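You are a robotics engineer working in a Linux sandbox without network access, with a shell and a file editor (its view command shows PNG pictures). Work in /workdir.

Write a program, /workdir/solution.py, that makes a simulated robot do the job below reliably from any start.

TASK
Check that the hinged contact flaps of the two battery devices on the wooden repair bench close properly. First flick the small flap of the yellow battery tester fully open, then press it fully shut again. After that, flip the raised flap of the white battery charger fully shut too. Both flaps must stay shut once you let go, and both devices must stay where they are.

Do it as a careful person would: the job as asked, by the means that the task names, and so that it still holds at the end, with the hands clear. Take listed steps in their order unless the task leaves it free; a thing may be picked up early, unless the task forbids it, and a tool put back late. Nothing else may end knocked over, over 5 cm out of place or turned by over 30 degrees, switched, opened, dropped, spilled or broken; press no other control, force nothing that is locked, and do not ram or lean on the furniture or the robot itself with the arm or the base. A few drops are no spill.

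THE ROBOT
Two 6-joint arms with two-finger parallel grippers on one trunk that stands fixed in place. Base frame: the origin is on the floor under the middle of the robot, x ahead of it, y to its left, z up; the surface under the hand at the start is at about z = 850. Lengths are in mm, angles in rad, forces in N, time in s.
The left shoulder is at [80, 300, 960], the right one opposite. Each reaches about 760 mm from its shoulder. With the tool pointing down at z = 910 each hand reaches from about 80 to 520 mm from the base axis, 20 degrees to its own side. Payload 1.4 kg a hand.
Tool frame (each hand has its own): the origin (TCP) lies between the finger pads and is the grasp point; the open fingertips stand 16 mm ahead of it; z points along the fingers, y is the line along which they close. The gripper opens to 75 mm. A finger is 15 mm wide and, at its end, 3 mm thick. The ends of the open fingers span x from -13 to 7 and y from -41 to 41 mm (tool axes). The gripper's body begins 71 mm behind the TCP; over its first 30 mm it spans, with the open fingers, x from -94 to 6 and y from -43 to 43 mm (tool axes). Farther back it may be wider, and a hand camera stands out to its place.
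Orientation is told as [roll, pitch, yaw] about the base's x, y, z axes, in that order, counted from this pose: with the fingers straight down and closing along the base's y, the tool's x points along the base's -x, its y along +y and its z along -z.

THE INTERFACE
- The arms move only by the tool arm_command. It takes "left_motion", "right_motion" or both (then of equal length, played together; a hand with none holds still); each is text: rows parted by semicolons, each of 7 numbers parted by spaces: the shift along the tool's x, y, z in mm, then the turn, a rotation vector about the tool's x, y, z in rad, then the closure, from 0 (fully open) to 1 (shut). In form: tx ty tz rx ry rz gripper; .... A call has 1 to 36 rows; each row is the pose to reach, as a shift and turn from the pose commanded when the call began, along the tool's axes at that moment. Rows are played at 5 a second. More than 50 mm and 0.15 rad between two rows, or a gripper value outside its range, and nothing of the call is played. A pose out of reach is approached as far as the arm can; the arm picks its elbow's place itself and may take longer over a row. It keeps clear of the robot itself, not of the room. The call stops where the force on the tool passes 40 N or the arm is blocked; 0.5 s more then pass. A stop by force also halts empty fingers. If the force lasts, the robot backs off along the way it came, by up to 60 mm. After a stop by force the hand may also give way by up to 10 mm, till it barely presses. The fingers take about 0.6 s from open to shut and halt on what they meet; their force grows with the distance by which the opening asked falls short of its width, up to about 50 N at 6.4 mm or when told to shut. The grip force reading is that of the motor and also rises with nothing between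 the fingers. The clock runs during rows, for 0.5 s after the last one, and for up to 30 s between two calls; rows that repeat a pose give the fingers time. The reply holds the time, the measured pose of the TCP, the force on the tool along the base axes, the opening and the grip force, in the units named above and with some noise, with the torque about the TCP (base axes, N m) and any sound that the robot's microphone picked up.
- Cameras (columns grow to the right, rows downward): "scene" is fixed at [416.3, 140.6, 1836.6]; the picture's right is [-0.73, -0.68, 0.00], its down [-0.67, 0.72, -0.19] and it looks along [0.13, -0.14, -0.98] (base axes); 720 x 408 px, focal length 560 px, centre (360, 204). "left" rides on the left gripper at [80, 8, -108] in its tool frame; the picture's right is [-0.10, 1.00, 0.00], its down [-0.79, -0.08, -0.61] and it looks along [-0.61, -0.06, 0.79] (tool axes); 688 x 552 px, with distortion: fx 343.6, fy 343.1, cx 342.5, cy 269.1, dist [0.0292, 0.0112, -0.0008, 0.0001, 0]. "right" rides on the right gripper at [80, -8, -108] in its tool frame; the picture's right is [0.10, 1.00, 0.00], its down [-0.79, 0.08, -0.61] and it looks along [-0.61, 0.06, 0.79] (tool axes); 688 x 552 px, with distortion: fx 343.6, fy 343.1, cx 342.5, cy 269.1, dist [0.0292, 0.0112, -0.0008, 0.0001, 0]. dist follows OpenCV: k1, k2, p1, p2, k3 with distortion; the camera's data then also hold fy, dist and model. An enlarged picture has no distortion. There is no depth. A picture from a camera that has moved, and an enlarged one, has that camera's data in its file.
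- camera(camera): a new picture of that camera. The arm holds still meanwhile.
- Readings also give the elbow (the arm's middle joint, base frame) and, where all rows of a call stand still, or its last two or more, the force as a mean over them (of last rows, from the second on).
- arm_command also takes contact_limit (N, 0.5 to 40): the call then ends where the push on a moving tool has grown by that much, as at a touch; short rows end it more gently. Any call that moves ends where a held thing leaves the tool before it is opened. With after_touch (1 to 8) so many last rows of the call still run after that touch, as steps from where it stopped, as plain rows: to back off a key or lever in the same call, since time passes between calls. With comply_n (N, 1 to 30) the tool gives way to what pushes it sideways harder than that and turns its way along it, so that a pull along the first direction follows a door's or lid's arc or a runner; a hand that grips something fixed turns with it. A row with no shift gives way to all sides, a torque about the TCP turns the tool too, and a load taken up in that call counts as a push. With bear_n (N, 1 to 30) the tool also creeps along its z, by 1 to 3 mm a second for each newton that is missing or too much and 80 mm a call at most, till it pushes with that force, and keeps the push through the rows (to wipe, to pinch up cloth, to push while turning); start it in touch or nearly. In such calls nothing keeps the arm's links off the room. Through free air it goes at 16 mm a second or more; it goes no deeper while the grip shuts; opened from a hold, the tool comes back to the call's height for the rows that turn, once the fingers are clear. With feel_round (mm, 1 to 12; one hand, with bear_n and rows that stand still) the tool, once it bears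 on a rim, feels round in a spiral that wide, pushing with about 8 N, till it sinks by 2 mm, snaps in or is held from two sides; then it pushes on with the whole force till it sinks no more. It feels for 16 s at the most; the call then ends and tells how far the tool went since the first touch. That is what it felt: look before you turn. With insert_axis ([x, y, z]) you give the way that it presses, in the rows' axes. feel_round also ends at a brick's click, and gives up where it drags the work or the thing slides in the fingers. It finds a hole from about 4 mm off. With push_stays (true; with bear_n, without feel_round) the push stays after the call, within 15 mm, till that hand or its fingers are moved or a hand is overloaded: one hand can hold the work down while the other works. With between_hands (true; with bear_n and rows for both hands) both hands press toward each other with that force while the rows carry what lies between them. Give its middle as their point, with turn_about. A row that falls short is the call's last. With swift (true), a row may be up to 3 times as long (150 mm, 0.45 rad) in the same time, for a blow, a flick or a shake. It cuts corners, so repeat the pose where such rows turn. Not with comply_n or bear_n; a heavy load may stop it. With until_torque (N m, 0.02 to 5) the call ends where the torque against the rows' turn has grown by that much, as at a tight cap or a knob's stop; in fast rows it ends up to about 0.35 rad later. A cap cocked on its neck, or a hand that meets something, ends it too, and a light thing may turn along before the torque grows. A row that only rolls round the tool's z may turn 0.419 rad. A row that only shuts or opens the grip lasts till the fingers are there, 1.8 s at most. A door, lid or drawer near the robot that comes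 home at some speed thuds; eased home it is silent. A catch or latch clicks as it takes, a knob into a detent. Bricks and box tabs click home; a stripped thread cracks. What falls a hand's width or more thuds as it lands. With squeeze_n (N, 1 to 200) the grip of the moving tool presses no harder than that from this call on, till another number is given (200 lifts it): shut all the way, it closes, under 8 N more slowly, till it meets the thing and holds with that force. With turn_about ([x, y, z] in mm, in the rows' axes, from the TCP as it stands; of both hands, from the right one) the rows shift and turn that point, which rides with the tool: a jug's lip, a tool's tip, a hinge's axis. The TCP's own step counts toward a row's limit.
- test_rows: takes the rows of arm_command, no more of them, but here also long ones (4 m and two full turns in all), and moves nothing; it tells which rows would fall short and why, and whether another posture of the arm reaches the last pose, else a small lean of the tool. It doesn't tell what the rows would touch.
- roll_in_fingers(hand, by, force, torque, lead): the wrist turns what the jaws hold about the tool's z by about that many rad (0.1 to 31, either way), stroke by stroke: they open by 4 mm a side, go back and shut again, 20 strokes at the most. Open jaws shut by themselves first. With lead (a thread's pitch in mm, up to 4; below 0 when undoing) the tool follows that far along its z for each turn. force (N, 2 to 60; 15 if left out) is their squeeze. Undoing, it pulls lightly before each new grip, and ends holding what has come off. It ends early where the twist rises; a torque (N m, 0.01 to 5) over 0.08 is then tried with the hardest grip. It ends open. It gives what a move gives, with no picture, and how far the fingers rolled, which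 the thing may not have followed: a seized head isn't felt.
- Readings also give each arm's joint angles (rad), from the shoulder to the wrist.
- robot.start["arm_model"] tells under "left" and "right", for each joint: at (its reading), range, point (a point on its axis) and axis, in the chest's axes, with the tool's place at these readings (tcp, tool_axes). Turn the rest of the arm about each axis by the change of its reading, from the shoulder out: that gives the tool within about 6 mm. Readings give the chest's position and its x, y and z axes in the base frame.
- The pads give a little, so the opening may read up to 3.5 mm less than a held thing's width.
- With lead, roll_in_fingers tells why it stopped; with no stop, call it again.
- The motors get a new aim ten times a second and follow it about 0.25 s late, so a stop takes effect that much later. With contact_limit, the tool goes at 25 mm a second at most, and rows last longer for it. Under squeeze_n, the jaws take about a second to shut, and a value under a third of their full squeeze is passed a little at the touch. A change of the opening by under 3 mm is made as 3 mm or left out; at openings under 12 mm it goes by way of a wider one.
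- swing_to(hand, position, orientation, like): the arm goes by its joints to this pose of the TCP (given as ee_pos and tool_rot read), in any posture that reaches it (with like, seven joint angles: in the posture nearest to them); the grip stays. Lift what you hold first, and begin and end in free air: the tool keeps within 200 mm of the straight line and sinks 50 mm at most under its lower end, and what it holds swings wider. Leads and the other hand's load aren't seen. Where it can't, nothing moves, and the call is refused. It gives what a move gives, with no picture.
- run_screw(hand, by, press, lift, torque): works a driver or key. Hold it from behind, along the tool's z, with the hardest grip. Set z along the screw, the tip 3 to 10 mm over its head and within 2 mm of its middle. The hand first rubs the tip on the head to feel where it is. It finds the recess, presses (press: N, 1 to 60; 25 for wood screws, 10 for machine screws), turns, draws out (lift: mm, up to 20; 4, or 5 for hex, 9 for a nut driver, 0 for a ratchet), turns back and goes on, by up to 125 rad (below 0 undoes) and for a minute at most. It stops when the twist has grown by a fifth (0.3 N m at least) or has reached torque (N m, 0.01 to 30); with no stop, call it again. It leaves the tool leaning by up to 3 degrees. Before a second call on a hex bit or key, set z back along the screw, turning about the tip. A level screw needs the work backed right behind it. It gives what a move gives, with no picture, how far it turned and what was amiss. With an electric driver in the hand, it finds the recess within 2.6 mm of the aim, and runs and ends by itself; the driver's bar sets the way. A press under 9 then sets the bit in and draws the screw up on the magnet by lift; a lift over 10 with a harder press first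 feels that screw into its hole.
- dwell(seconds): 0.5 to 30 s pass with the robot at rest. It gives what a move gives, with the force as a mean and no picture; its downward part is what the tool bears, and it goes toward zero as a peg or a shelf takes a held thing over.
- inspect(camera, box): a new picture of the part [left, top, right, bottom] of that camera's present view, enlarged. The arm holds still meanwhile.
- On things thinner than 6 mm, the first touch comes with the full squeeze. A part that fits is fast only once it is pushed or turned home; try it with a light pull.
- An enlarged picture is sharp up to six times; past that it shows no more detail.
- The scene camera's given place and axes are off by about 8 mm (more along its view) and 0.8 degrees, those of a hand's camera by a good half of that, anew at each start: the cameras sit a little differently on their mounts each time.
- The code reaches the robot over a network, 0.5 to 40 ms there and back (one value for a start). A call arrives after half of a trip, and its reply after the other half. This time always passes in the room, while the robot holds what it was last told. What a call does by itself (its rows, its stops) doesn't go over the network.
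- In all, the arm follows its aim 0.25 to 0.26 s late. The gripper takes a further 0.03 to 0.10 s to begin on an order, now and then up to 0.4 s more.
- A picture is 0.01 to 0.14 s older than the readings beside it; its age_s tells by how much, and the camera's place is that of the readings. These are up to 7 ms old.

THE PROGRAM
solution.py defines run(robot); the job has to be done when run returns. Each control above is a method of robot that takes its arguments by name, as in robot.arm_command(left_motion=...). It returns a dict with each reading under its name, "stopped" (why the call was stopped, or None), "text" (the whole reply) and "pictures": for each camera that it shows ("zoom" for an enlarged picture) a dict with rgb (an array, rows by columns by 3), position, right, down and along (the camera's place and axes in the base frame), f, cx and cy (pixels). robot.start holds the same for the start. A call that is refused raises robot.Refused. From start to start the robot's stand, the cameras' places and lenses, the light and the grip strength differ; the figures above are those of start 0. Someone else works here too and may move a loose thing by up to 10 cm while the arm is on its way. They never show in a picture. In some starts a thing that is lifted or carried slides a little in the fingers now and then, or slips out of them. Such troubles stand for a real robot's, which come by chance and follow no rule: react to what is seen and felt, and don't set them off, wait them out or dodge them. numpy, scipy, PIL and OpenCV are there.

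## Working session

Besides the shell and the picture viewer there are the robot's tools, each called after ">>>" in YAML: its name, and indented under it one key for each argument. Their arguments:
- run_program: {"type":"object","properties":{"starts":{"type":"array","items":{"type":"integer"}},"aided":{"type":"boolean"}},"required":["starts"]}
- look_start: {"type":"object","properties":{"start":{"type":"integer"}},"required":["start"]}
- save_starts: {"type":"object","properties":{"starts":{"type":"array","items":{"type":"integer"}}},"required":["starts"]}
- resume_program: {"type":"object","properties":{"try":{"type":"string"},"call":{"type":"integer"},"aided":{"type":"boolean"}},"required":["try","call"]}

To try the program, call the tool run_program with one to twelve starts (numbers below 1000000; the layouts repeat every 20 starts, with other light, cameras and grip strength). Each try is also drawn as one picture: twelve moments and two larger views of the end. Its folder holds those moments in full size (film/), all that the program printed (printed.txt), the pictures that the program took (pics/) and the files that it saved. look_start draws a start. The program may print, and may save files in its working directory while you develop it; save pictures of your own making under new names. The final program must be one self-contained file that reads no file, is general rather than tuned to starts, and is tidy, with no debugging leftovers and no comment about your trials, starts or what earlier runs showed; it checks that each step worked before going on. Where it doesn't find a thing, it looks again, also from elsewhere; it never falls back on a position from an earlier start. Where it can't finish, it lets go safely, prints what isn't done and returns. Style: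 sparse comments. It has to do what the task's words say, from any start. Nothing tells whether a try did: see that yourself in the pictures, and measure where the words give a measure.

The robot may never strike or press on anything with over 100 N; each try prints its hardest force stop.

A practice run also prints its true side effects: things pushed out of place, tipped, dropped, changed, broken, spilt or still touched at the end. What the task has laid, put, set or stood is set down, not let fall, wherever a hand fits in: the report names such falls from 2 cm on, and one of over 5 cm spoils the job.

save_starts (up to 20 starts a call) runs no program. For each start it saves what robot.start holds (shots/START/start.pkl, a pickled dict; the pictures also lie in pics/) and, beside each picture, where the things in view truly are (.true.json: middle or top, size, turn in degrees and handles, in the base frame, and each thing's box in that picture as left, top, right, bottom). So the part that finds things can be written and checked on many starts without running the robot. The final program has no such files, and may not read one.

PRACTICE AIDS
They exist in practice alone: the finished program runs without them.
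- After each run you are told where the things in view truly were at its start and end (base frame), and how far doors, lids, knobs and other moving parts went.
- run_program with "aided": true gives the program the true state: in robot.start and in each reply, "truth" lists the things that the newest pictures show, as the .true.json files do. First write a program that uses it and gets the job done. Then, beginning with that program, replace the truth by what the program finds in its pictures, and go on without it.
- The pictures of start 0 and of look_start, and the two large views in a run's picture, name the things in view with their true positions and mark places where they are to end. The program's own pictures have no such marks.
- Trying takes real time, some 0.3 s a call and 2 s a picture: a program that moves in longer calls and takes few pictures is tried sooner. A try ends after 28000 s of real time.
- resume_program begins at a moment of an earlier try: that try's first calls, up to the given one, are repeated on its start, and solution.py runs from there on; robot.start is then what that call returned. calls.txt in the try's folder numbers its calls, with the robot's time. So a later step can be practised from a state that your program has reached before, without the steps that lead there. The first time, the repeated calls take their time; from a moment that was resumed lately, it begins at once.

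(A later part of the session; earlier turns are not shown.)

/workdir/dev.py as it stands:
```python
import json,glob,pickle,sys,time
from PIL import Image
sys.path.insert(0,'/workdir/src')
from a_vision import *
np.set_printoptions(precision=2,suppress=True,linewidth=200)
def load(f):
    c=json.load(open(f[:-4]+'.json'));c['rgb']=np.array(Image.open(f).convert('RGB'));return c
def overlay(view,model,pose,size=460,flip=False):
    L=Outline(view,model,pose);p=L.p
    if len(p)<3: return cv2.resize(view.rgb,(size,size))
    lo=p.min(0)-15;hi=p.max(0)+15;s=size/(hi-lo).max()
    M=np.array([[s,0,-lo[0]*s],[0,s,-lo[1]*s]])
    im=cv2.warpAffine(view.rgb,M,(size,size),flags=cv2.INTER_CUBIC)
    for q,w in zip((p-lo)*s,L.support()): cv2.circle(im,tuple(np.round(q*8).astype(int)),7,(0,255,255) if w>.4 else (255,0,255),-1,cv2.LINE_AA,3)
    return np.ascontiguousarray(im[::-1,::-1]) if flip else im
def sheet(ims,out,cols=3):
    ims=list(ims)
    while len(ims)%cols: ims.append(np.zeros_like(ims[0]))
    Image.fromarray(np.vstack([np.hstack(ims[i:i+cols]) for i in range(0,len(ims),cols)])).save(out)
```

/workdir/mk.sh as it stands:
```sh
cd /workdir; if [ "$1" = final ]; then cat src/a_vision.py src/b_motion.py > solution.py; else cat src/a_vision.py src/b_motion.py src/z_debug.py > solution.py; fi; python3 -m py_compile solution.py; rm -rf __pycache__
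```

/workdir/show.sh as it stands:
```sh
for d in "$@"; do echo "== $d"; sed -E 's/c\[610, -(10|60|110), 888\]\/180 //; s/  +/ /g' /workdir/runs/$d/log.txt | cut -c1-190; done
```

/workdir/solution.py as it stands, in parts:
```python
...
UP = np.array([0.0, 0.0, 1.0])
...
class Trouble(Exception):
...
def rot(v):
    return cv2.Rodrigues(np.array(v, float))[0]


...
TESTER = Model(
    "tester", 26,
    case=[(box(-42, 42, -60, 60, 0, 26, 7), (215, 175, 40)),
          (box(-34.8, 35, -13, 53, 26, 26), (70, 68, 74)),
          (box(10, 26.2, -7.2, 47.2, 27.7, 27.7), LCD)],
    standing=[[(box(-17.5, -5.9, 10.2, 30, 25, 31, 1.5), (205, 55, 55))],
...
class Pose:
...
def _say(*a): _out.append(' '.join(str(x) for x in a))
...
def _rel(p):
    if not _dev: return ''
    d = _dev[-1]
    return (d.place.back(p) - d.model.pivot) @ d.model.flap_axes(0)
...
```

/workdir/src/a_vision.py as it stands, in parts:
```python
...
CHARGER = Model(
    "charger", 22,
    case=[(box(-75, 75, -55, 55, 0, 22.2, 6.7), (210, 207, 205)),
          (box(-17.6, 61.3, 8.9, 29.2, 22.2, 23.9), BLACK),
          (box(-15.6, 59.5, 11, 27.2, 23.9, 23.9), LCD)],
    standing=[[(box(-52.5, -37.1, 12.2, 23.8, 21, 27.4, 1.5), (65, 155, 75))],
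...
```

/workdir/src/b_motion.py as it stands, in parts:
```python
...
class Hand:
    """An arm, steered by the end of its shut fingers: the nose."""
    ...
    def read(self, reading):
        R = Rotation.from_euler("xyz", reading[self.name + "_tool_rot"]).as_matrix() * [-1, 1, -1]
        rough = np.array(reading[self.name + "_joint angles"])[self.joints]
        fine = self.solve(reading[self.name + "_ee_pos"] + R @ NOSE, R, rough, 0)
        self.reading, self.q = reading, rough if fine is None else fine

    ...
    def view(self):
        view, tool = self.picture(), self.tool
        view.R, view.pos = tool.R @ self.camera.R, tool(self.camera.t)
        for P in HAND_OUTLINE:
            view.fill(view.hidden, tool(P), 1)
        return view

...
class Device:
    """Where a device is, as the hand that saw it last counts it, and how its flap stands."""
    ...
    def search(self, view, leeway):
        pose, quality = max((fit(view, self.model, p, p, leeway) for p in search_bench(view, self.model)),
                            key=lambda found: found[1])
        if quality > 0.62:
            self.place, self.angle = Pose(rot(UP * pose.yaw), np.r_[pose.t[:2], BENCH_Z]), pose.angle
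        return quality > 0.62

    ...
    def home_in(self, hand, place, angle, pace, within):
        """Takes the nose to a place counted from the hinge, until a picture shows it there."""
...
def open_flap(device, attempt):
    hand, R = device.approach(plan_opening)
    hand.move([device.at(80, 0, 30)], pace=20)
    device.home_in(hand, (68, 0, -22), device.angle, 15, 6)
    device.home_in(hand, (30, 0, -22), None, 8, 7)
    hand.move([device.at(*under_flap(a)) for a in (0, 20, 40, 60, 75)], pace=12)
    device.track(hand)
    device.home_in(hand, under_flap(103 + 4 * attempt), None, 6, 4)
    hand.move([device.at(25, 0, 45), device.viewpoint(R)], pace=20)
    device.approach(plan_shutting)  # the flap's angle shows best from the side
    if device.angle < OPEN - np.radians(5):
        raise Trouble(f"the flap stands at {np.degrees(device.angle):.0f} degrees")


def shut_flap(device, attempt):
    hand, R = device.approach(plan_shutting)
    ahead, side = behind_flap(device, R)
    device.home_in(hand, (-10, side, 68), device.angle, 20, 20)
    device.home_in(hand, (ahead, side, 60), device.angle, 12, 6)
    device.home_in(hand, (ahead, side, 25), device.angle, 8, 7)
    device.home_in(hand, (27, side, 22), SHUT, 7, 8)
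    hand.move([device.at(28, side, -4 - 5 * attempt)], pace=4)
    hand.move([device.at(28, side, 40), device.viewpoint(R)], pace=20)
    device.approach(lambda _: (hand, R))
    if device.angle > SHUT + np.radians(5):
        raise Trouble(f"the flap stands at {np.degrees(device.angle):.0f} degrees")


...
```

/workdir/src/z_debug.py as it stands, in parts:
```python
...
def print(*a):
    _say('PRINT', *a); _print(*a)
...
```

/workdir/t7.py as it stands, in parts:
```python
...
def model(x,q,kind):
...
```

```bash
cd /workdir && cat > stats.py <<'E'
import sys,re,glob
import numpy as np
for d in sorted(sum([glob.glob(f'runs/{p}*') for p in sys.argv[1:]],[])):
    L=open(d+'/log.txt').read().split('\n')
    q={k:[float(re.search(r'q=([\d.]+)',l).group(1)) for l in L if l.startswith(k)] for k in ('SURVEY','LOOK','TRACK')}
    vec=lambda l,k: np.array([float(x) for x in re.search(k+r' \[([^\]]*)\]',l).group(1).split()])
    ch=[np.linalg.norm(vec(l,'change')) for l in L if l.startswith('TRACK')]
    lk=[np.linalg.norm(vec(l,'change')) for l in L if l.startswith('LOOK')]
    ang=[re.search(r'angle (\S+)',l).group(1) for l in L if l.startswith('LOOK')]
    F=max(np.linalg.norm([float(x) for x in re.search(r' F \[([^\]]*)\]',l).group(1).split(',')]) for l in L if ' F [' in l)
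    press=[vec(l,'rel').round(0) for l in L if ' F [' in l and 'rel [' in l and 15<vec(l,'rel')[0]<40 and -6<vec(l,'rel')[2]<12]
    pl=[l.split()[-3]+'/'+l.split()[-1] for l in L if l.startswith('PLAN')]
    print(d[5:],' '.join('%s %.2f(%d)'%(k[0],min(v),len(v)) for k,v in q.items()),'trk %.0f look %.0f F %.0f'%(max(ch),max(lk),F),' '.join(ang),'|',*press,'|',' '.join(dict.fromkeys(pl)), 'TROUBLE' if any('trouble' in l for l in L) else '')
E
python3 stats.py 013 015
```

```text
013_start10 S 0.82(2) L 0.93(8) T 0.89(13) trk 6 look 20 F 9 -2.2 -2.3 116.3 115.6 -2.5 115.4 115.5 -2.6 | [26. -3.  3.] [29. 18.  3.] | -20/25 -22/25 -47/15 -46/20 20/45 17/45 
013_start11 S 0.88(2) L 0.94(8) T 0.89(12) trk 5 look 10 F 11 -2.3 -2.3 117.2 117.1 -2.7 115.3 115.2 -2.5 | [26. -3.  3.] [30. 17.  3.] | -20/25 -45/15 14/45 13/45 
013_start12 S 0.86(2) L 0.92(8) T 0.90(12) trk 9 look 11 F 9 -2.0 116.3 116.1 -2.8 115.6 115.6 -2.9 -2.9 | [28. -1.  3.] [30. 17.  4.] | -21/25 -45/15 24/45 21/45 
013_start13 S 0.85(2) L 0.93(8) T 0.90(14) trk 11 look 28 F 8 -2.2 -2.0 115.7 115.6 -2.6 115.5 115.5 -2.4 | [27. -3.  2.] [31. 20.  3.] | -20/25 -21/25 -46/20 -45/20 20/45 
013_start8 S 0.88(2) L 0.91(8) T 0.89(12) trk 8 look 24 F 9 -2.3 -2.2 115.2 115.2 -2.7 115.2 115.3 -2.6 | [28. -2.  3.] [30. 17.  4.] | -20/25 -18/25 -43/20 -43/15 15/45 
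013_start9 S 0.86(2) L 0.92(6) T 0.79(15) trk 6 look 6 F 10 -2.1 116.1 115.8 -2.8 115.2 -3.0 | [27. -2.  3.] [29. 19.  4.] | -21/25 -46/15 -45/15 25/45 
015_start14 S 0.90(2) L 0.93(8) T 0.90(14) trk 8 look 10 F 14 -2.3 -2.2 114.5 115.0 -3.0 114.9 114.9 -2.5 | [26. -2.  4.] [28. 18.  3.] | -20/25 -22/25 -37/15 -42/15 15/45 13/45 
015_start15 S 0.87(2) L 0.93(8) T 0.89(12) trk 5 look 24 F 10 -2.3 -2.1 115.1 115.0 -3.0 115.4 115.3 -2.7 | [27. -3.  4.] [29. 19.  3.] | -20/25 -21/25 -41/15 20/45 19/45 
015_start16 S 0.85(2) L 0.93(8) T 0.88(12) trk 6 look 27 F 11 -1.8 -1.9 115.6 115.7 -2.7 115.2 115.2 -2.5 | [26. -2.  4.] [29. 17.  3.] | -18/25 -20/25 -45/15 -44/15 10/45 13/45 
015_start17 S 0.80(2) L 0.92(8) T 0.89(13) trk 6 look 17 F 9 -2.1 -2.0 114.8 115.1 -3.0 115.5 115.3 -2.6 | [25. -5.  4.] [30. 19.  3.] | -20/25 -17/25 -37/15 -33/15 21/45 17/45 
015_start18 S 0.87(2) L 0.93(8) T 0.88(12) trk 5 look 14 F 9 -2.1 -1.9 114.9 114.6 -2.9 115.1 115.2 -2.5 | [26. -2.  4.] [29. 18.  4.] | -20/25 -18/25 -43/15 -38/15 14/45 16/45 
015_start19 S 0.88(2) L 0.94(8) T 0.92(13) trk 7 look 16 F 12 -2.4 -2.5 117.2 117.0 -2.8 115.2 115.2 -2.6 | [26. -2.  3.] [29. 18.  3.] | -20/25 -23/25 -47/15 15/45 16/45 
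```

```bash
cd /workdir && python3 - <<'E'
p='src/b_motion.py'; s=open(p).read()
old='''    device.home_in(hand, (-10, side, 68), device.angle, 20, 20)
    device.home_in(hand, (ahead, side, 60), device.angle, 12, 6)
    device.home_in(hand, (ahead, side, 25), device.angle, 8, 7)
'''
new='''    if device.angle > np.radians(25):
        device.home_in(hand, (-10, side, 68), device.angle, 20, 20)
        device.home_in(hand, (ahead, side, 60), device.angle, 12, 6)
        device.home_in(hand, (ahead, side, 25), device.angle, 8, 7)
'''
assert old in s; open(p,'w').write(s.replace(old,new))
E
cat > src/z_faults.py <<'E'

# ---- fault injection (practice only)
_mode, _n = [], {}
_search2, _track2, _run2 = Device.search, Device.track, run
def _once(k):
    _n[k] = _n.get(k, 0) + 1
    return _n[k] == 1
def _fsearch(self, view, leeway):
    if _mode[0] == 200 and view.pos[2] > 1500: return False
    ok = _search2(self, view, leeway)
    if _mode[0] == 150 and _once(self.model.name):
        self.place = Pose(rot(UP * 0.3) @ self.place.R, self.place.t + ([-60, 80, 0] if self.model is TESTER else [-40, -90, 0]))
        _say('FAULT survey shifted')
    return ok
def _ftrack(self, hand, angle=None):
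    _track2(self, hand, angle)
    if _mode[0] == 100:
        a, s, u = _rel(hand.nose)
        for k, c in (('under', 20 < a < 40 and u < -10), ('lifted', -8 < a < 3 and 20 < u < 36), ('behind', a < -25 and u < 35), ('pulled', 18 < a < 40 and 10 < u < 35)):
            if c and _once(k + self.model.name):
                raise Trouble('FAULT ' + k)
Device.search, Device.track = _fsearch, _ftrack
def run(robot):
    _mode.append(int([x for x in robot.start['truth'] if x['name'] == 'battery tester'][0]['centre'][1]))
    _run2(robot)
E
sh mk.sh && cat src/z_faults.py >> solution.py
```

```text
(no output)
```

>>> run_program:
  starts: [6,13,2]
  aided: true

```text
start 6: the program ran to its end; ended at 97 s after 70 calls; force stops 0; side effects: none; picture: runs/016_start6/film.png
truly, at the start (base frame, mm): battery tester contact flap middle [632.0, 164.0, 930.0], turned to -3.0 degrees (shut 0.0, open 115.0); charger contact flap middle [609.0, -71.0, 946.0], turned to 115.0 degrees (shut 0.0, open 115.0); battery charger plug middle [532.0, -180.0, 871.0], turned 89.0 degrees; battery tester test button middle [598.0, 220.0, 878.0], slid to -0.0 (shut 0.0, open 3.0); battery tester middle [611.0, 200.0, 889.0], turned -90.0 degrees; battery charger cord middle [619.0, -148.0, 862.0]; amplifier valve middle [695.0, 305.0, 893.0], turned -90.0 degrees; hand tools drawer middle [537.0, -68.0, 731.0], slid to 0.0 (shut 0.0, open 300.0); pickup winder reset button middle [718.0, -320.0, 904.0], slid to -0.0 (shut 0.0, open 3.0); charger charge button middle [565.0, 8.0, 875.0], slid to -0.0 (shut 0.0, open 3.0); components drawer middle [537.0, 575.0, 731.0], slid to 0.0 (shut 0.0, open 300.0); battery charger middle [610.0, -10.0, 888.0], turned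 180.0 degrees; winder crank middle [775.0, -349.0, 969.0], turned to 0.0 degrees (shut 0.0, open 360.0); winder faceplate middle [775.0, -205.0, 941.0], turned to 0.0 degrees (shut 0.0, open 360.0); pickup bobbin middle [696.0, -45.0, 858.0], turned -94.0 degrees; pickup bobbin middle [745.0, -45.0, 858.0], turned -89.0 degrees
truly, at the end (base frame, mm): battery tester contact flap middle [632.0, 163.0, 930.0], turned to -3.0 degrees (shut 0.0, open 115.0); charger contact flap middle [609.0, -42.0, 927.0], turned to -3.0 degrees (shut 0.0, open 115.0); battery charger plug middle [532.0, -180.0, 871.0], turned 89.0 degrees; battery tester test button middle [599.0, 219.0, 878.0], slid to -0.0 (shut 0.0, open 3.0); battery tester middle [611.0, 199.0, 889.0], turned -90.0 degrees; battery charger cord middle [619.0, -148.0, 862.0]; amplifier valve middle [695.0, 305.0, 893.0], turned -90.0 degrees; pickup winder reset button middle [718.0, -320.0, 904.0], slid to -0.0 (shut 0.0, open 3.0); charger charge button middle [565.0, 8.0, 875.0], slid to -0.0 (shut 0.0, open 3.0); red test lead middle [699.0, 445.0, 853.0]; winder crank middle [775.0, -349.0, 969.0], turned to 0.0 degrees (shut 0.0, open 360.0); battery charger middle [610.0, -10.0, 888.0], turned 180.0 degrees; hand tools drawer middle [537.0, -68.0, 731.0], slid to 0.0 (shut 0.0, open 300.0); winder faceplate middle [775.0, -205.0, 941.0], turned to 0.0 degrees (shut 0.0, open 360.0); amplifier valve middle [780.0, 305.0, 893.0], turned -90.0 degrees
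truly, parts that move: battery tester contact flap turns from 0 (shut) to 115 (open) degrees: -3 at the start, -3 to 115 on the way, -3 at the end; charger contact flap turns from 0 (shut) to 115 (open) degrees: 115 at the start, -3 to 115 on the way, -3 at the end; battery tester test button slides from 0 (shut) to 3 (open) mm: -0 at the start, -0 to -0 on the way, -0 at the end; hand tools drawer slides from 0 (shut) to 300 (open) mm: 0 at the start, 0 to 0 on the way, 0 at the end; pickup winder reset button slides from 0 (shut) to 3 (open) mm: -0 at the start, -0 to -0 on the way, -0 at the end; charger charge button slides from 0 (shut) to 3 (open) mm: -0 at the start, -0 to -0 on the way, -0 at the end; components drawer slides from 0 (shut) to 300 (open) mm: 0 at the start, 0 to 0 on the way, 0 at the end; winder crank turns from 0 (shut) to 360 (open) degrees: 0 at the start, 0 to 0 on the way, 0 at the end
done: open the tester's flap
done: press the tester's flap shut
done: shut the charger's flap

start 13: the program ran to its end; ended at 91 s after 62 calls; force stops 0; side effects: none; picture: runs/016_start13/film.png
truly, at the start (base frame, mm): battery tester contact flap middle [632.0, 114.0, 930.0], turned to -3.0 degrees (shut 0.0, open 115.0); charger contact flap middle [609.0, -121.0, 946.0], turned to 115.0 degrees (shut 0.0, open 115.0); battery charger plug middle [532.0, -230.0, 871.0], turned 89.0 degrees; battery tester test button middle [598.0, 170.0, 878.0], slid to -0.0 (shut 0.0, open 3.0); battery charger cord middle [619.0, -198.0, 862.0]; battery tester middle [611.0, 150.0, 889.0], turned -90.0 degrees; hand tools drawer middle [537.0, -118.0, 731.0], slid to 0.0 (shut 0.0, open 300.0); amplifier valve middle [695.0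, 255.0, 893.0], turned -90.0 degrees; charger charge button middle [565.0, -42.0, 875.0], slid to -0.0 (shut 0.0, open 3.0); components drawer middle [537.0, 525.0, 731.0], slid to 0.0 (shut 0.0, open 300.0); red test lead middle [699.0, 395.0, 853.0]; battery charger middle [610.0, -60.0, 888.0], turned 180.0 degrees; pickup winder reset button middle [718.0, -370.0, 904.0], slid to -0.0 (shut 0.0, open 3.0); pickup bobbin middle [696.0, -95.0, 858.0], turned -94.0 degrees; winder faceplate middle [775.0, -255.0, 941.0], turned to 0.0 degrees (shut 0.0, open 360.0); amplifier valve middle [780.0, 255.0, 893.0], turned -90.0 degrees
truly, at the end (base frame, mm): battery tester contact flap middle [632.0, 114.0, 930.0], turned to -3.0 degrees (shut 0.0, open 115.0); charger contact flap middle [609.0, -92.0, 927.0], turned to -3.0 degrees (shut 0.0, open 115.0); battery charger plug middle [532.0, -230.0, 871.0], turned 89.0 degrees; battery tester test button middle [598.0, 170.0, 878.0], slid to -0.0 (shut 0.0, open 3.0); battery charger cord middle [619.0, -198.0, 862.0]; battery tester middle [611.0, 150.0, 889.0], turned -90.0 degrees; amplifier valve middle [695.0, 255.0, 893.0], turned -90.0 degrees; charger charge button middle [565.0, -42.0, 875.0], slid to -0.0 (shut 0.0, open 3.0); red test lead middle [699.0, 395.0, 853.0]; pickup winder reset button middle [718.0, -370.0, 904.0], slid to -0.0 (shut 0.0, open 3.0); battery charger middle [610.0, -60.0, 888.0], turned 180.0 degrees; hand tools drawer middle [537.0, -118.0, 731.0], slid to 0.0 (shut 0.0, open 300.0); winder faceplate middle [775.0, -255.0, 941.0], turned to 0.0 degrees (shut 0.0, open 360.0); components drawer middle [537.0, 525.0, 731.0], slid to 0.0 (shut 0.0, open 300.0); winder crank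 middle [775.0, -399.0, 969.0], turned to 0.0 degrees (shut 0.0, open 360.0); pickup bobbin middle [696.0, -95.0, 858.0], turned -94.0 degrees
truly, parts that move: battery tester contact flap turns from 0 (shut) to 115 (open) degrees: -3 at the start, -3 to 115 on the way, -3 at the end; charger contact flap turns from 0 (shut) to 115 (open) degrees: 115 at the start, -3 to 115 on the way, -3 at the end; battery tester test button slides from 0 (shut) to 3 (open) mm: -0 at the start, -0 to -0 on the way, -0 at the end; hand tools drawer slides from 0 (shut) to 300 (open) mm: 0 at the start, 0 to 0 on the way, 0 at the end; charger charge button slides from 0 (shut) to 3 (open) mm: -0 at the start, -0 to -0 on the way, -0 at the end; components drawer slides from 0 (shut) to 300 (open) mm: 0 at the start, 0 to 0 on the way, 0 at the end; pickup winder reset button slides from 0 (shut) to 3 (open) mm: -0 at the start, -0 to -0 on the way, -0 at the end; winder faceplate turns from 0 (shut) to 360 (open) degrees: 0 at the start, 0 to 0 on the way, 0 at the end
done: open the tester's flap
done: press the tester's flap shut
trouble with 'shut the charger's flap': the hand's camera does not see the charger
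done: shut the charger's flap

start 2: the program ran to its end; ended at 212 s after 128 calls; force stops 0; side effects: none; picture: runs/016_start2/film.png
truly, at the start (base frame, mm): battery tester contact flap middle [632.0, 64.0, 930.0], turned to -3.0 degrees (shut 0.0, open 115.0); charger contact flap middle [609.0, -171.0, 946.0], turned to 115.0 degrees (shut 0.0, open 115.0); battery charger plug middle [532.0, -280.0, 871.0], turned 89.0 degrees; battery charger cord middle [619.0, -248.0, 862.0]; hand tools drawer middle [537.0, -168.0, 731.0], slid to 0.0 (shut 0.0, open 300.0); battery tester test button middle [598.0, 120.0, 878.0], slid to -0.0 (shut 0.0, open 3.0); charger charge button middle [565.0, -92.0, 875.0], slid to -0.0 (shut 0.0, open 3.0); components drawer middle [537.0, 475.0, 731.0], slid to 0.0 (shut 0.0, open 300.0); battery charger middle [610.0, -110.0, 888.0], turned 180.0 degrees; battery tester middle [611.0, 100.0, 889.0], turned -90.0 degrees; red test lead middle [699.0, 345.0, 853.0]; amplifier valve middle [695.0, 205.0, 893.0], turned -90.0 degrees; pickup bobbin middle [696.0, -145.0, 858.0], turned -94.0 degrees; pickup winder reset button middle [718.0, -420.0, 904.0], slid to -0.0 (shut 0.0, open 3.0); pickup bobbin middle [745.0, -145.0, 858.0], turned -89.0 degrees; winder faceplate middle [775.0, -305.0, 941.0], turned to 0.0 degrees (shut 0.0, open 360.0)
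truly, at the end (base frame, mm): battery tester contact flap middle [634.0, 63.0, 930.0], turned to -3.0 degrees (shut 0.0, open 115.0); charger contact flap middle [609.0, -142.0, 927.0], turned to -3.0 degrees (shut 0.0, open 115.0); battery charger plug middle [532.0, -280.0, 871.0], turned 89.0 degrees; battery charger cord middle [619.0, -248.0, 862.0]; charger charge button middle [565.0, -92.0, 875.0], slid to -0.0 (shut 0.0, open 3.0); battery charger middle [610.0, -110.0, 888.0], turned 180.0 degrees; battery tester test button middle [600.0, 119.0, 878.0], slid to -0.0 (shut 0.0, open 3.0); hand tools drawer middle [537.0, -168.0, 731.0], slid to 0.0 (shut 0.0, open 300.0); battery tester middle [613.0, 99.0, 889.0], turned -90.0 degrees; pickup winder reset button middle [718.0, -420.0, 904.0], slid to -0.0 (shut 0.0, open 3.0); amplifier valve middle [695.0, 205.0, 893.0], turned -90.0 degrees; pickup bobbin middle [696.0, -145.0, 858.0], turned -94.0 degrees; red test lead middle [699.0, 345.0, 853.0]; winder faceplate middle [775.0, -305.0, 941.0], turned to 0.0 degrees (shut 0.0, open 360.0); winder crank middle [775.0, -449.0, 969.0], turned to 0.0 degrees (shut 0.0, open 360.0); pickup bobbin middle [745.0, -145.0, 858.0], turned -89.0 degrees
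truly, parts that move: battery tester contact flap turns from 0 (shut) to 115 (open) degrees: -3 at the start, -3 to 115 on the way, -3 at the end; charger contact flap turns from 0 (shut) to 115 (open) degrees: 115 at the start, -3 to 115 on the way, -3 at the end; hand tools drawer slides from 0 (shut) to 300 (open) mm: 0 at the start, 0 to 0 on the way, 0 at the end; battery tester test button slides from 0 (shut) to 3 (open) mm: -0 at the start, -0 to -0 on the way, -0 at the end; charger charge button slides from 0 (shut) to 3 (open) mm: -0 at the start, -0 to -0 on the way, -0 at the end; components drawer slides from 0 (shut) to 300 (open) mm: 0 at the start, 0 to 0 on the way, 0 at the end; pickup winder reset button slides from 0 (shut) to 3 (open) mm: -0 at the start, -0 to -0 on the way, -0 at the end; winder faceplate turns from 0 (shut) to 360 (open) degrees: 0 at the start, 0 to 0 on the way, 0 at the end
trouble with 'open the tester's flap': FAULT under
trouble with 'open the tester's flap': FAULT lifted
done: open the tester's flap
trouble with 'press the tester's flap shut': FAULT behind
trouble with 'press the tester's flap shut': FAULT pulled
done: press the tester's flap shut
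trouble with 'shut the charger's flap': FAULT behind
trouble with 'shut the charger's flap': FAULT pulled
done: shut the charger's flap
```

```bash
cd /workdir && python3 stats.py 016; sh show.sh 016_start2 | sed -n '1,/done: press/p' | sed -E 's/lead \[[^]]*\] //; s/bias \[[^]]*\] //; s/char=115.0 //' | cut -c1-150
```

```text
016_start13 S 0.84(3) L 0.39(9) T 0.89(14) trk 12 look 89 F 9 None -1.9 116.0 115.5 -2.6 113.7 115.5 115.5 -2.4 | [27. -3.  2.] [30. 16.  3.] | -3/25 -21/25 -46/20 -45/20 13/45 20/45 TROUBLE
016_start2 S 0.87(8) L 0.94(18) T 0.90(29) trk 18 look 46 F 12 -2.2 -2.5 -2.8 -2.3 110.2 106.6 115.8 114.3 114.9 116.1 114.6 -2.8 -3.1 -3.1 115.4 115.3 -2.6 -2.5 | [24. -1.  3.] [31. 14.  3.] | -21/25 -22/25 -20/25 -37/15 -31/15 -40/15 -32/15 14/45 TROUBLE
016_start6 S 0.00(4) L 0.93(8) T 0.87(15) trk 9 look 41 F 8 -2.1 -1.9 114.5 114.6 -2.9 115.4 115.7 -3.0 | [26. -4.  3.] [30. 19.  4.] | -26/25 -25/25 -35/15 -39/15 25/45 
== 016_start2
SURVEY 0 tester q=0.96 (array([610.8, 100.8, 850. ]), -0.7) -8.1
PLAN plan_opening left heading -21 dip 25
 t=3.0 l rel miss [-1.2 -1. 1.4] F [2.8, -0.5, -0.4] t[611, 100, 889]/-90 test=-3.0 
 t=5.4 l rel miss [ 0.7 -0.9 1.5] F [2.7, -1.1, 1.2] t[611, 100, 889]/-90 test=-3.0 
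 t=9.5 l rel miss [-0.3 -0.1 -3.6] F [0.3, 0.3, 1.2] t[611, 100, 889]/-90 test=-3.0 
LOOK 1 tester q=0.96 False place [643. 89.2 850.5] -1.2 change [ 22. -3.6 -40.7] angle -2.2 t[611, 100, 889]/-90 test=-3.0
PLAN plan_opening left heading -21 dip 25
 t=11.3 l rel [ 94.9 -33.8 78.6] miss [-0.9 -0.4 -1.4] F [-4.3, 1.9, 0.4] t[611, 100, 889]/-90 test=-3.0 
LOOK 2 tester q=0.97 True place [643.7 87.3 850.5] -1.7 change [0.1 0.2 0.7] angle -2.5 t[611, 100, 889]/-90 test=-3.0
 t=13.8 l rel [80. 0.5 28.9] miss [ 0. -0.5 -1.1] F [-3.6, 2.1, 0.1] t[611, 100, 889]/-90 test=-3.0 
 t=15.7 l rel [ 68.2 1.8 -23.6] miss [-0.2 -1.8 -1.6] F [-4.7, 0.8, 1.1] t[611, 100, 889]/-90 test=-3.0 
TRACK 3 tester q=0.95 tries 1 pts 256 change [1.5 1.1 0.1] rel [ 69.6 2.9 -23.7]
 t=17.7 l rel [ 29.3 -1.7 -22.3] miss [ 0.7 1.6 -0.3] F [-6.4, 1.4, 0.6] t[611, 100, 889]/-90 test=-3.0 
TRACK 4 tester q=0.94 tries 1 pts 382 change [-5.6 0.3 3.1] rel [ 23.8 -1.3 -25.4]
PRINT trouble with 'open the tester's flap': FAULT under
 t=21.3 l rel [ 80. -21.8 94.9] miss [0.4 0.6 0.6] F [-0.8, -0.3, -2.9] t[611, 100, 889]/-90 test=-3.0 
 t=25.4 l rel [ 292.3 -239.3 94.5] miss [-2.4 -0.2 0.2] F [2.4, -1.1, 1.6] t[611, 100, 889]/-90 test=-3.0 
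SURVEY 5 tester q=0.96 (array([610.9, 100.8, 850. ]), -0.8) -8.1
PLAN plan_opening left heading -21 dip 25
 t=31.1 l rel [ 95.1 -34.5 76. ] miss [-1.1 0.3 -4. ] F [0.3, 0.6, 1.5] t[611, 100, 889]/-90 test=-3.0 
LOOK 6 tester q=0.97 False place [644.1 86.7 850.6] -1.7 change [ 33.8 -12.6 0.2] angle -2.8 t[611, 100, 889]/-90 test=-3.0
PLAN plan_opening left heading -22 dip 25
 t=32.9 l rel [ 94.5 -34. 78.6] miss [-0.5 -0.2 -1.4] F [-3.6, 1.3, -0.7] t[611, 100, 889]/-90 test=-3.0 
LOOK 7 tester q=0.97 True place [643. 87.1 850.5] -1.8 change [-1.1 0.7 0.3] angle -2.3 t[611, 100, 889]/-90 test=-3.0
 t=35.5 l rel [79.9 -0. 28.6] miss [ 0.1 0. -1.4] F [-3.3, 1.7, 0.6] t[611, 100, 889]/-90 test=-3.0 
 t=37.5 l rel [ 67.9 0.1 -22.4] miss [ 0.1 -0.1 -0.4] F [-3.6, 0.0, 1.3] t[611, 100, 889]/-90 test=-3.0 
TRACK 8 tester q=0.93 tries 1 pts 272 change [ 2. 1.7 -0.3] rel [ 69.9 1.7 -22.2]
 t=39.4 l rel [ 30.1 -0.4 -21.9] miss [-0.1 0.4 0.1] F [-4.1, 0.4, 1.1] t[611, 100, 889]/-90 test=-3.0 
TRACK 9 tester q=0.93 tries 1 pts 373 change [-5.1 0.3 3.3] rel [ 25. -0.1 -25.1]
 t=42.2 l rel [12. 0.1 28.4] miss [-0.4 -0.1 0.4] F [-5.5, 1.4, -0.3] t[611, 100, 889]/-90 test=90.3 heard: thud 
TRACK 10 tester q=0.95 tries 1 pts 639 change [-4.4 0.7 2.8] rel [ 7.5 0.8 25.6]
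 t=43.6 l rel [-5. 0.1 30.1] miss [ 0. -0.1 0.3] F [-5.6, 1.4, 0.5] t[611, 100, 889]/-90 test=115.0 
TRACK 11 tester q=0.93 tries 1 pts 635 change [-1.5 0.1 1.2] rel [-6.5 0.2 29. ]
PRINT trouble with 'open the tester's flap': FAULT lifted
 t=46.1 l rel [ 50.6 -20.4 88.8] miss [-0.7 0.1 -1.7] F [2.0, -0.9, -1.8] t[611, 100, 889]/-90 test=115.0 
 t=49.9 l rel [ 285.8 -239.2 91.1] miss [-1.2 1.3 0.6] F [3.0, -0.7, 2.5] t[611, 100, 889]/-90 test=115.0 
SURVEY 12 tester q=0.96 (array([611.4, 100.4, 850. ]), -0.5) 112.7
PLAN plan_opening left heading -20 dip 25
 t=55.4 l rel [ 93.8 -34.5 77.2] miss [ 0.2 0.3 -2.8] F [1.7, 0.8, 1.5] t[611, 100, 889]/-90 test=115.0 
LOOK 13 tester q=0.97 False place [644.7 86.8 850.6] -1.5 change [ 33.4 -12.3 0.9] angle 110.2 t[611, 100, 889]/-90 test=115.0
PLAN plan_opening left heading -21 dip 25
 t=57.2 l rel [ 94.7 -33.7 77.9] miss [-0.7 -0.5 -2.1] F [-5.2, 2.1, -1.4] t[611, 100, 889]/-90 test=115.0 
LOOK 14 tester q=0.96 True place [643.6 87.2 850.5] -1.6 change [-1. 0.7 -0.3] angle 106.6 t[611, 100, 889]/-90 test=115.0
 t=59.6 l rel [79.5 0.3 30. ] miss [ 0.5 -0.3 -0. ] F [-3.0, 2.3, 0.2] t[611, 100, 889]/-90 test=115.0 
 t=61.3 l rel [ 67.1 -0.9 -21.8] miss [1. 0.9 0.2] F [-1.4, -0.5, 1.1] t[611, 100, 889]/-90 test=115.0 
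TRACK 15 tester q=0.90 tries 1 pts 325 change [ 2.4 1.8 -0.4] rel [ 69.4 0.9 -21.4]
 t=63.3 l rel [ 30.2 -0.3 -21.9] miss [-0.2 0.3 0.1] F [-6.0, 0.0, 1.1] t[611, 100, 889]/-90 test=115.0 
TRACK 16 tester q=0.96 tries 1 pts 376 change [-5.9 -0. 3.5] rel [ 24.3 -0.3 -25.4]
 t=66.1 l rel [12. 0.4 26.7] miss [-0.4 -0.4 -1.3] F [-4.8, 1.1, -0.8] t[611, 100, 889]/-90 test=115.0 
TRACK 17 tester q=0.95 tries 1 pts 622 change [-4.1 1.2 2.5] rel [ 7.9 1.6 24.2]
 t=67.5 l rel [-6.1 -0.3 30.4] miss [-0.9 0.3 1. ] F [-6.1, 2.1, 0.0] t[613, 99, 889]/-89 test=115.0 
TRACK 18 tester q=0.93 tries 1 pts 644 change [-0.7 -0.4 1.3] rel [-6.8 -0.7 29.2]
 t=70.2 l rel [ 94.5 -33.3 80.9] miss [-0.5 -0.7 0.9] F [3.9, -2.0, -1.5] t[613, 99, 889]/-89 test=115.0 
PLAN plan_shutting left heading -37 dip 15
 t=75.1 l rel [ 80.9 -58.6 78.4] miss [ 1.1 1.3 -1.6] F [-3.0, -0.1, 0.2] t[613, 99, 889]/-89 test=115.0 
LOOK 19 tester q=0.97 False place [644.8 88.6 850.5] -1.2 change [ 9.7 -0.7 -5.2] angle 115.8 t[613, 99, 889]/-89 test=115.0
PLAN plan_shutting left heading -31 dip 15
 t=79.4 l rel [ 87.5 -49.6 77.4] miss [-0.9 -0.4 -2.6] F [4.2, -0.6, -0.1] t[613, 99, 889]/-89 test=115.0 
LOOK 20 tester q=0.97 True place [646.9 87.7 850.5] -0.9 change [ 1. -2. -1.5] angle 114.3 t[613, 99, 889]/-89 test=115.0
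PRINT done: open the tester's flap
PLAN plan_shutting left heading -31 dip 15
 t=83.9 l rel [ 85.2 -50.3 81.7] miss [1.4 0.2 1.7] F [-5.1, 0.8, 0.3] t[613, 99, 889]/-89 test=115.0 
LOOK 21 tester q=0.95 True place [646.9 87.3 850.5] -1.0 change [-0.6 -0.3 0.7] angle 114.9 t[613, 99, 889]/-89 test=115.0
 t=86.5 l rel [-9.9 -2.4 67.5] miss [-0.2 -0. -0.5] F [-6.9, 2.0, -0.7] t[613, 99, 889]/-89 test=115.0 
TRACK 22 tester q=0.96 tries 1 pts 258 change [-15. -0.6 7.6] rel [-24.8 -3. 59.9]
 t=88.3 l rel [-62.1 -2. 61.3] miss [ 0.1 -0.4 1.3] F [-8.7, 2.2, -0.6] t[613, 99, 889]/-89 test=115.0 
TRACK 23 tester q=0.97 tries 1 pts 253 change [-7.8 2.3 4.6] rel [-70. 0.3 56.8]
 t=89.7 l rel [-62.1 -2.8 55.9] miss [ 0.1 0.4 -4.1] F [7.8, -1.3, -1.0] t[613, 99, 889]/-89 test=115.0 
TRACK 24 tester q=0.97 tries 1 pts 250 change [ 2.3 0.4 -0.9] rel [-59.8 -2.4 56.8]
 t=91.4 l rel [-61.7 -3.1 24.8] miss [-0.3 0.7 -0.2] F [1.3, -1.2, 1.4] t[613, 99, 889]/-89 test=115.0 
TRACK 25 tester q=0.93 tries 1 pts 303 change [ 1. -0.2 -0.5] rel [-60.7 -3.3 25.3]
PRINT trouble with 'press the tester's flap shut': FAULT behind
 t=94.0 l rel [ -9.1 -33.4 83.7] miss [ 0.4 0.2 -3. ] F [5.4, -1.3, -0.8] t[613, 99, 889]/-89 test=115.0 
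 t=97.1 l rel [ 276.6 -243.6 88.3] miss [-1.6 1.3 1.6] F [0.6, -0.2, 0.3] t[613, 99, 889]/-89 test=115.0 
SURVEY 26 tester q=0.96 (array([612.9, 99.8, 850. ]), 0.0) 112.5
PLAN plan_shutting left heading -40 dip 15
 t=103.4 l rel [ 75.8 -63.7 79.4] miss [ 0.8 -0.6 -0.6] F [-2.6, -0.3, 0.0] t[613, 99, 889]/-89 test=115.0 
LOOK 27 tester q=0.97 False place [642.5 85.1 850.4] -1.9 change [ 34.6 -11.2 0.5] angle 116.1 t[613, 99, 889]/-89 test=115.0
PLAN plan_shutting left heading -32 dip 15
 t=107.8 l rel [ 86.3 -49. 81.5] miss [ 0.2 -1. 1.5] F [-3.8, 0.4, 0.6] t[613, 99, 889]/-89 test=115.0 
LOOK 28 tester q=0.95 True place [647. 87.6 850.5] -0.8 change [ 1.1 0.4 -0.5] angle 114.6 t[613, 99, 889]/-89 test=115.0
 t=110.5 l rel [-10.4 -2.6 67.4] miss [ 0.4 0.2 -0.6] F [-6.5, 2.2, -0.5] t[613, 99, 889]/-89 test=115.0 
TRACK 29 tester q=0.92 tries 1 pts 257 change [-15.7 -0.9 7.9] rel [-26.1 -3.5 59.5]
 t=112.1 l rel [-60.4 -2.4 60. ] miss [0.4 0. 0. ] F [-11.9, 2.2, 0.0] t[613, 99, 889]/-89 test=115.0 
TRACK 30 tester q=0.97 tries 1 pts 253 change [-7.4 2.2 4. ] rel [-67.8 -0.2 56. ]
 t=113.5 l rel [-59.9 -2.7 53.9] miss [-0.1 0.3 -6.1] F [6.8, -2.1, 0.3] t[613, 99, 889]/-89 test=115.0 
TRACK 31 tester q=0.95 tries 1 pts 251 change [ 2.3 0.4 -0.6] rel [-57.6 -2.2 54.5]
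 t=115.3 l rel [-59.8 -3.1 21.3] miss [-0.2 0.7 -3.7] F [1.1, -0.1, 1.8] t[613, 99, 889]/-89 test=115.0 
TRACK 32 tester q=0.95 tries 1 pts 302 change [ 0.6 -0.8 -0.4] rel [-59.2 -3.9 21.7]
 t=118.9 l rel [27. -2.4 19.5] miss [-0. 0. -2.5] F [5.2, -0.5, -0.9] t[613, 99, 889]/-90 test=-3.0 heard: thud 
TRACK 33 tester q=0.97 tries 1 pts 599 change [15.5 -2.1 -9.3] rel [42.5 -4.6 28.8]
 t=120.5 l rel [27.3 -2.6 19.9] miss [-0.3 0.2 -2.1] F [-5.5, 0.4, 0.3] t[613, 99, 889]/-90 test=-3.0 
TRACK 34 tester q=0.96 tries 1 pts 611 change [-1.1 2.5 1.5] rel [26.2 -0.2 18.4]
PRINT trouble with 'press the tester's flap shut': FAULT pulled
 t=123.2 l rel [ 77.6 -31.6 93.3] miss [-0.1 0.4 -1.1] F [3.6, -1.4, -0.3] t[613, 99, 889]/-90 test=-3.0 
 t=127.0 l rel [ 290.7 -242.7 95.3] miss [-2.4 -0.4 0.9] F [2.3, -1.2, 1.3] t[613, 99, 889]/-90 test=-3.0 
SURVEY 35 tester q=0.96 (array([612.9, 99.5, 850. ]), -0.4) -8.2
PLAN plan_shutting left heading -40 dip 15
 t=133.1 l rel [ 76.3 -64.1 78.8] miss [ 0.3 -0.1 -1.2] F [-3.9, 0.9, 0.1] t[613, 99, 889]/-90 test=-3.0 
LOOK 36 tester q=0.98 False place [642.2 84.6 850.4] -2.3 change [ 34.3 -11.1 0.5] angle -2.8 t[613, 99, 889]/-90 test=-3.0
PLAN plan_shutting left heading -32 dip 15
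 t=137.4 l rel [ 84.8 -50.1 82.3] miss [1.8 0. 2.3] F [-4.2, 1.0, -0.1] t[613, 99, 889]/-90 test=-3.0 
LOOK 37 tester q=0.97 True place [646.9 87. 850.5] -1.2 change [ 1. 0.2 -0.3] angle -3.1 t[613, 99, 889]/-90 test=-3.0
 t=142.0 l rel [27.9 -2.1 19.8] miss [-0.9 -0.3 -2.2] F [-4.9, 1.9, 1.0] t[613, 99, 889]/-90 test=-3.0 
TRACK 38 tester q=0.97 tries 1 pts 629 change [-7. -0.8 2.9] rel [20.9 -2.9 16.9]
 t=144.6 l rel [24.3 -1.2 2.6] miss [ 3.7 -1.3 16.6] F [0.7, 0.4, 2.9] t[613, 99, 889]/-90 test=-3.0 
 t=147.1 l rel [ 88.1 -52.2 74.8] miss [-2.4 0.6 -5.2] F [4.2, -1.6, -1.0] t[613, 99, 889]/-90 test=-3.0 
 t=148.2 l rel [ 85. -51.6 82.6] miss [0.6 0. 2.6] F [-1.4, -0.5, 0.3] t[613, 99, 889]/-90 test=-3.0 
LOOK 39 tester q=0.96 True place [647.7 89.2 850.5] -1.0 change [ 8. 3.1 -3.3] angle -3.1 t[613, 99, 889]/-90 test=-3.0
PRINT done: press the tester's flap shut
```

View /workdir/runs/016_start2/film.png

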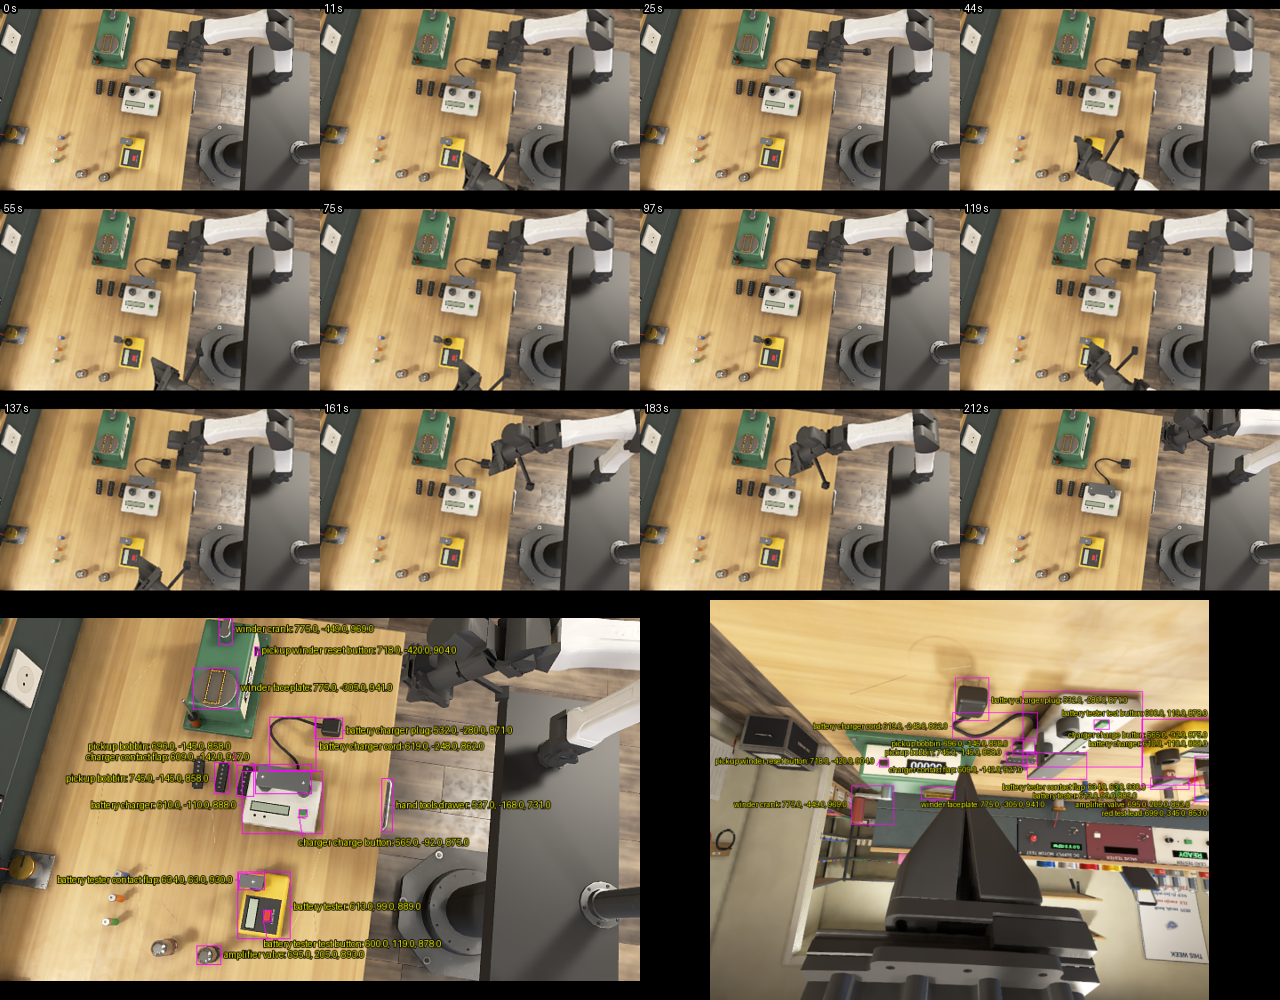

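```bash
cd /workdir && sed -i 's/under_flap(103 + 4 \* attempt)/under_flap(102 + 2 * attempt)/' src/b_motion.py && cat > t12.py <<'E'
from dev import *
exec(open("src/b_motion.py").read())
class Rb: start=pickle.load(open('shots/0/start.pkl','rb'))
L,Rr=Hand(Rb,'left'),Hand(Rb,'right')
def code(plan,d):
    t=time.time()
    try:
        h,R=plan(d); s='%s%+04.0f/%02.0f'%(h.name[0],np.degrees(np.arctan2(R[1,2],R[0,2])),np.degrees(np.arcsin(-R[2,2])))
    except Trouble: s='   --   '
    T.append(time.time()-t); return s
T=[]
for y in (280,200,100,20):
    row=[]
    for x in (530,570,610,650,690):
        d=Device(Rb,TESTER,[L,Rr]); d.place=Pose(np.eye(3),[x,y,850]); row.append(code(plan_opening,d)+','+code(plan_shutting,d))
    print('T',y,' | '.join(row))
for y in (70,-10,-110,-190):
    row=[]
    for x in (530,570,610,650,690):
        d=Device(Rb,CHARGER,[Rr,L]); d.place=Pose(np.eye(3),[x,y,850]); row.append(code(plan_shutting,d))
    print('C',y,' | '.join(row))
print(max(T))
E
python3 t12.py
```

```text
T 280 l-020/25,l-045/35 | l-020/25,l-045/20 | l-020/25,l-040/15 | l-020/25,l-030/15 | l-020/25,   --   
T 200 l-020/25,l-045/35 | l-020/25,l-045/25 | l-020/25,l-045/15 | l-020/25,l-035/15 | l-020/25,   --   
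T 100 l-020/25,l-045/35 | l-020/25,l-045/25 | l-020/25,l-040/15 | l-020/25,l-025/15 | l-020/20,   --   
T 20 l-020/25,l-045/30 | l-020/25,l-045/20 | l-020/25,r+035/15 | l-020/25,r+030/15 | r+010/16,   --   
C 70 r+035/45 | r+030/45 | r+030/45 | r+030/35 | r+020/30
C -10 r+025/45 | r+025/45 | r+025/45 | r+020/45 | r+020/35
C -110 r+015/45 | r+015/45 | r+015/45 | r+015/45 | r+010/40
C -190 r+005/45 | r+005/45 | r+005/45 | r+005/45 | r+000/45
4.5974602699279785
```

```bash
cd /workdir && sh mk.sh final && wc -l solution.py && (python3 -m pyflakes solution.py 2>/dev/null || true) && grep -nE "truth|open\(|pickle|_say|FAULT" solution.py; grep -n "#" solution.py; awk 'length>120' solution.py; sed -n '/^def open_flap/,$p' solution.py
```

```text
730 solution.py
12:NOSE = np.array([2.0, 0.0, 16.0])  # end of the shut fingers, tool frame
34:# ---------------------------------------------------------------- shapes
128:# ---------------------------------------------------------------- pictures
197:                step[outer == 0] = 0  # anything may lie behind a tall part
352:# ---------------------------------------------------------------- the arms
354:SLACK = np.array([4, 13, 11, 10, 6, 6]) / 1000  # rad by which friction makes each joint trail its aim
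456:                # A joint that turns round takes up its slack first, or the nose would sag off its line.
512:# ---------------------------------------------------------------- the job
679:    device.approach(plan_shutting)  # the flap's angle shows best from the side
            if self.search(View(self.robot.camera(camera="scene")["pictures"]["scene"]), [30, 30, 8, 0.015, 0.015, 0.2]):
                             for p in [self.place] + match_near(view, self.model, self.place)), key=lambda found: found[1])
                if hand.reaches([device.at(ahead, side, 25), device.at(ahead, side, 65), device.at(30, side, 0)], R, bend):
def open_flap(device, attempt):
    hand, R = device.approach(plan_opening)
    hand.move([device.at(80, 0, 30)], pace=20)
    device.home_in(hand, (68, 0, -22), device.angle, 15, 6)
    device.home_in(hand, (30, 0, -22), None, 8, 7)
    hand.move([device.at(*under_flap(a)) for a in (0, 20, 40, 60, 75)], pace=12)
    device.track(hand)
    device.home_in(hand, under_flap(102 + 2 * attempt), None, 6, 4)
    hand.move([device.at(25, 0, 45), device.viewpoint(R)], pace=20)
    device.approach(plan_shutting)  # the flap's angle shows best from the side
    if device.angle < OPEN - np.radians(5):
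        raise Trouble(f"the flap stands at {np.degrees(device.angle):.0f} degrees")


def shut_flap(device, attempt):
    hand, R = device.approach(plan_shutting)
    ahead, side = behind_flap(device, R)
    if device.angle > np.radians(25):
        device.home_in(hand, (-10, side, 68), device.angle, 20, 20)
        device.home_in(hand, (ahead, side, 60), device.angle, 12, 6)
        device.home_in(hand, (ahead, side, 25), device.angle, 8, 7)
    device.home_in(hand, (27, side, 22), SHUT, 7, 8)
    hand.move([device.at(28, side, -4 - 5 * attempt)], pace=4)
    hand.move([device.at(28, side, 40), device.viewpoint(R)], pace=20)
    device.approach(lambda _: (hand, R))
    if device.angle > SHUT + np.radians(5):
        raise Trouble(f"the flap stands at {np.degrees(device.angle):.0f} degrees")


def withdraw(robot, hands):
    for hand in hands:
        try:
            hand.withdraw()
        except (Trouble, robot.Refused) as trouble:
            print(f"the {hand.name} hand could not be drawn back: {trouble}")


def carry_out(robot, what, step, device):
    for attempt in range(4):
        try:
            if attempt or device.place is None:
                device.survey()
            step(device, attempt)
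            print(f"done: {what}")
            return True
        except (Trouble, robot.Refused) as trouble:
            print(f"trouble with '{what}': {trouble}")
    return False


def run(robot):
    left, right = Hand(robot, "left"), Hand(robot, "right")
    tester, charger = Device(robot, TESTER, [left, right]), Device(robot, CHARGER, [right, left])
    steps = [("open the tester's flap", open_flap, tester),
             ("press the tester's flap shut", shut_flap, tester),
             ("shut the charger's flap", shut_flap, charger)]
    while steps and carry_out(robot, *steps[0]):
        steps.pop(0)
    withdraw(robot, [left, right])
    for what, _, _ in steps:
        print(f"not done: {what}")
```

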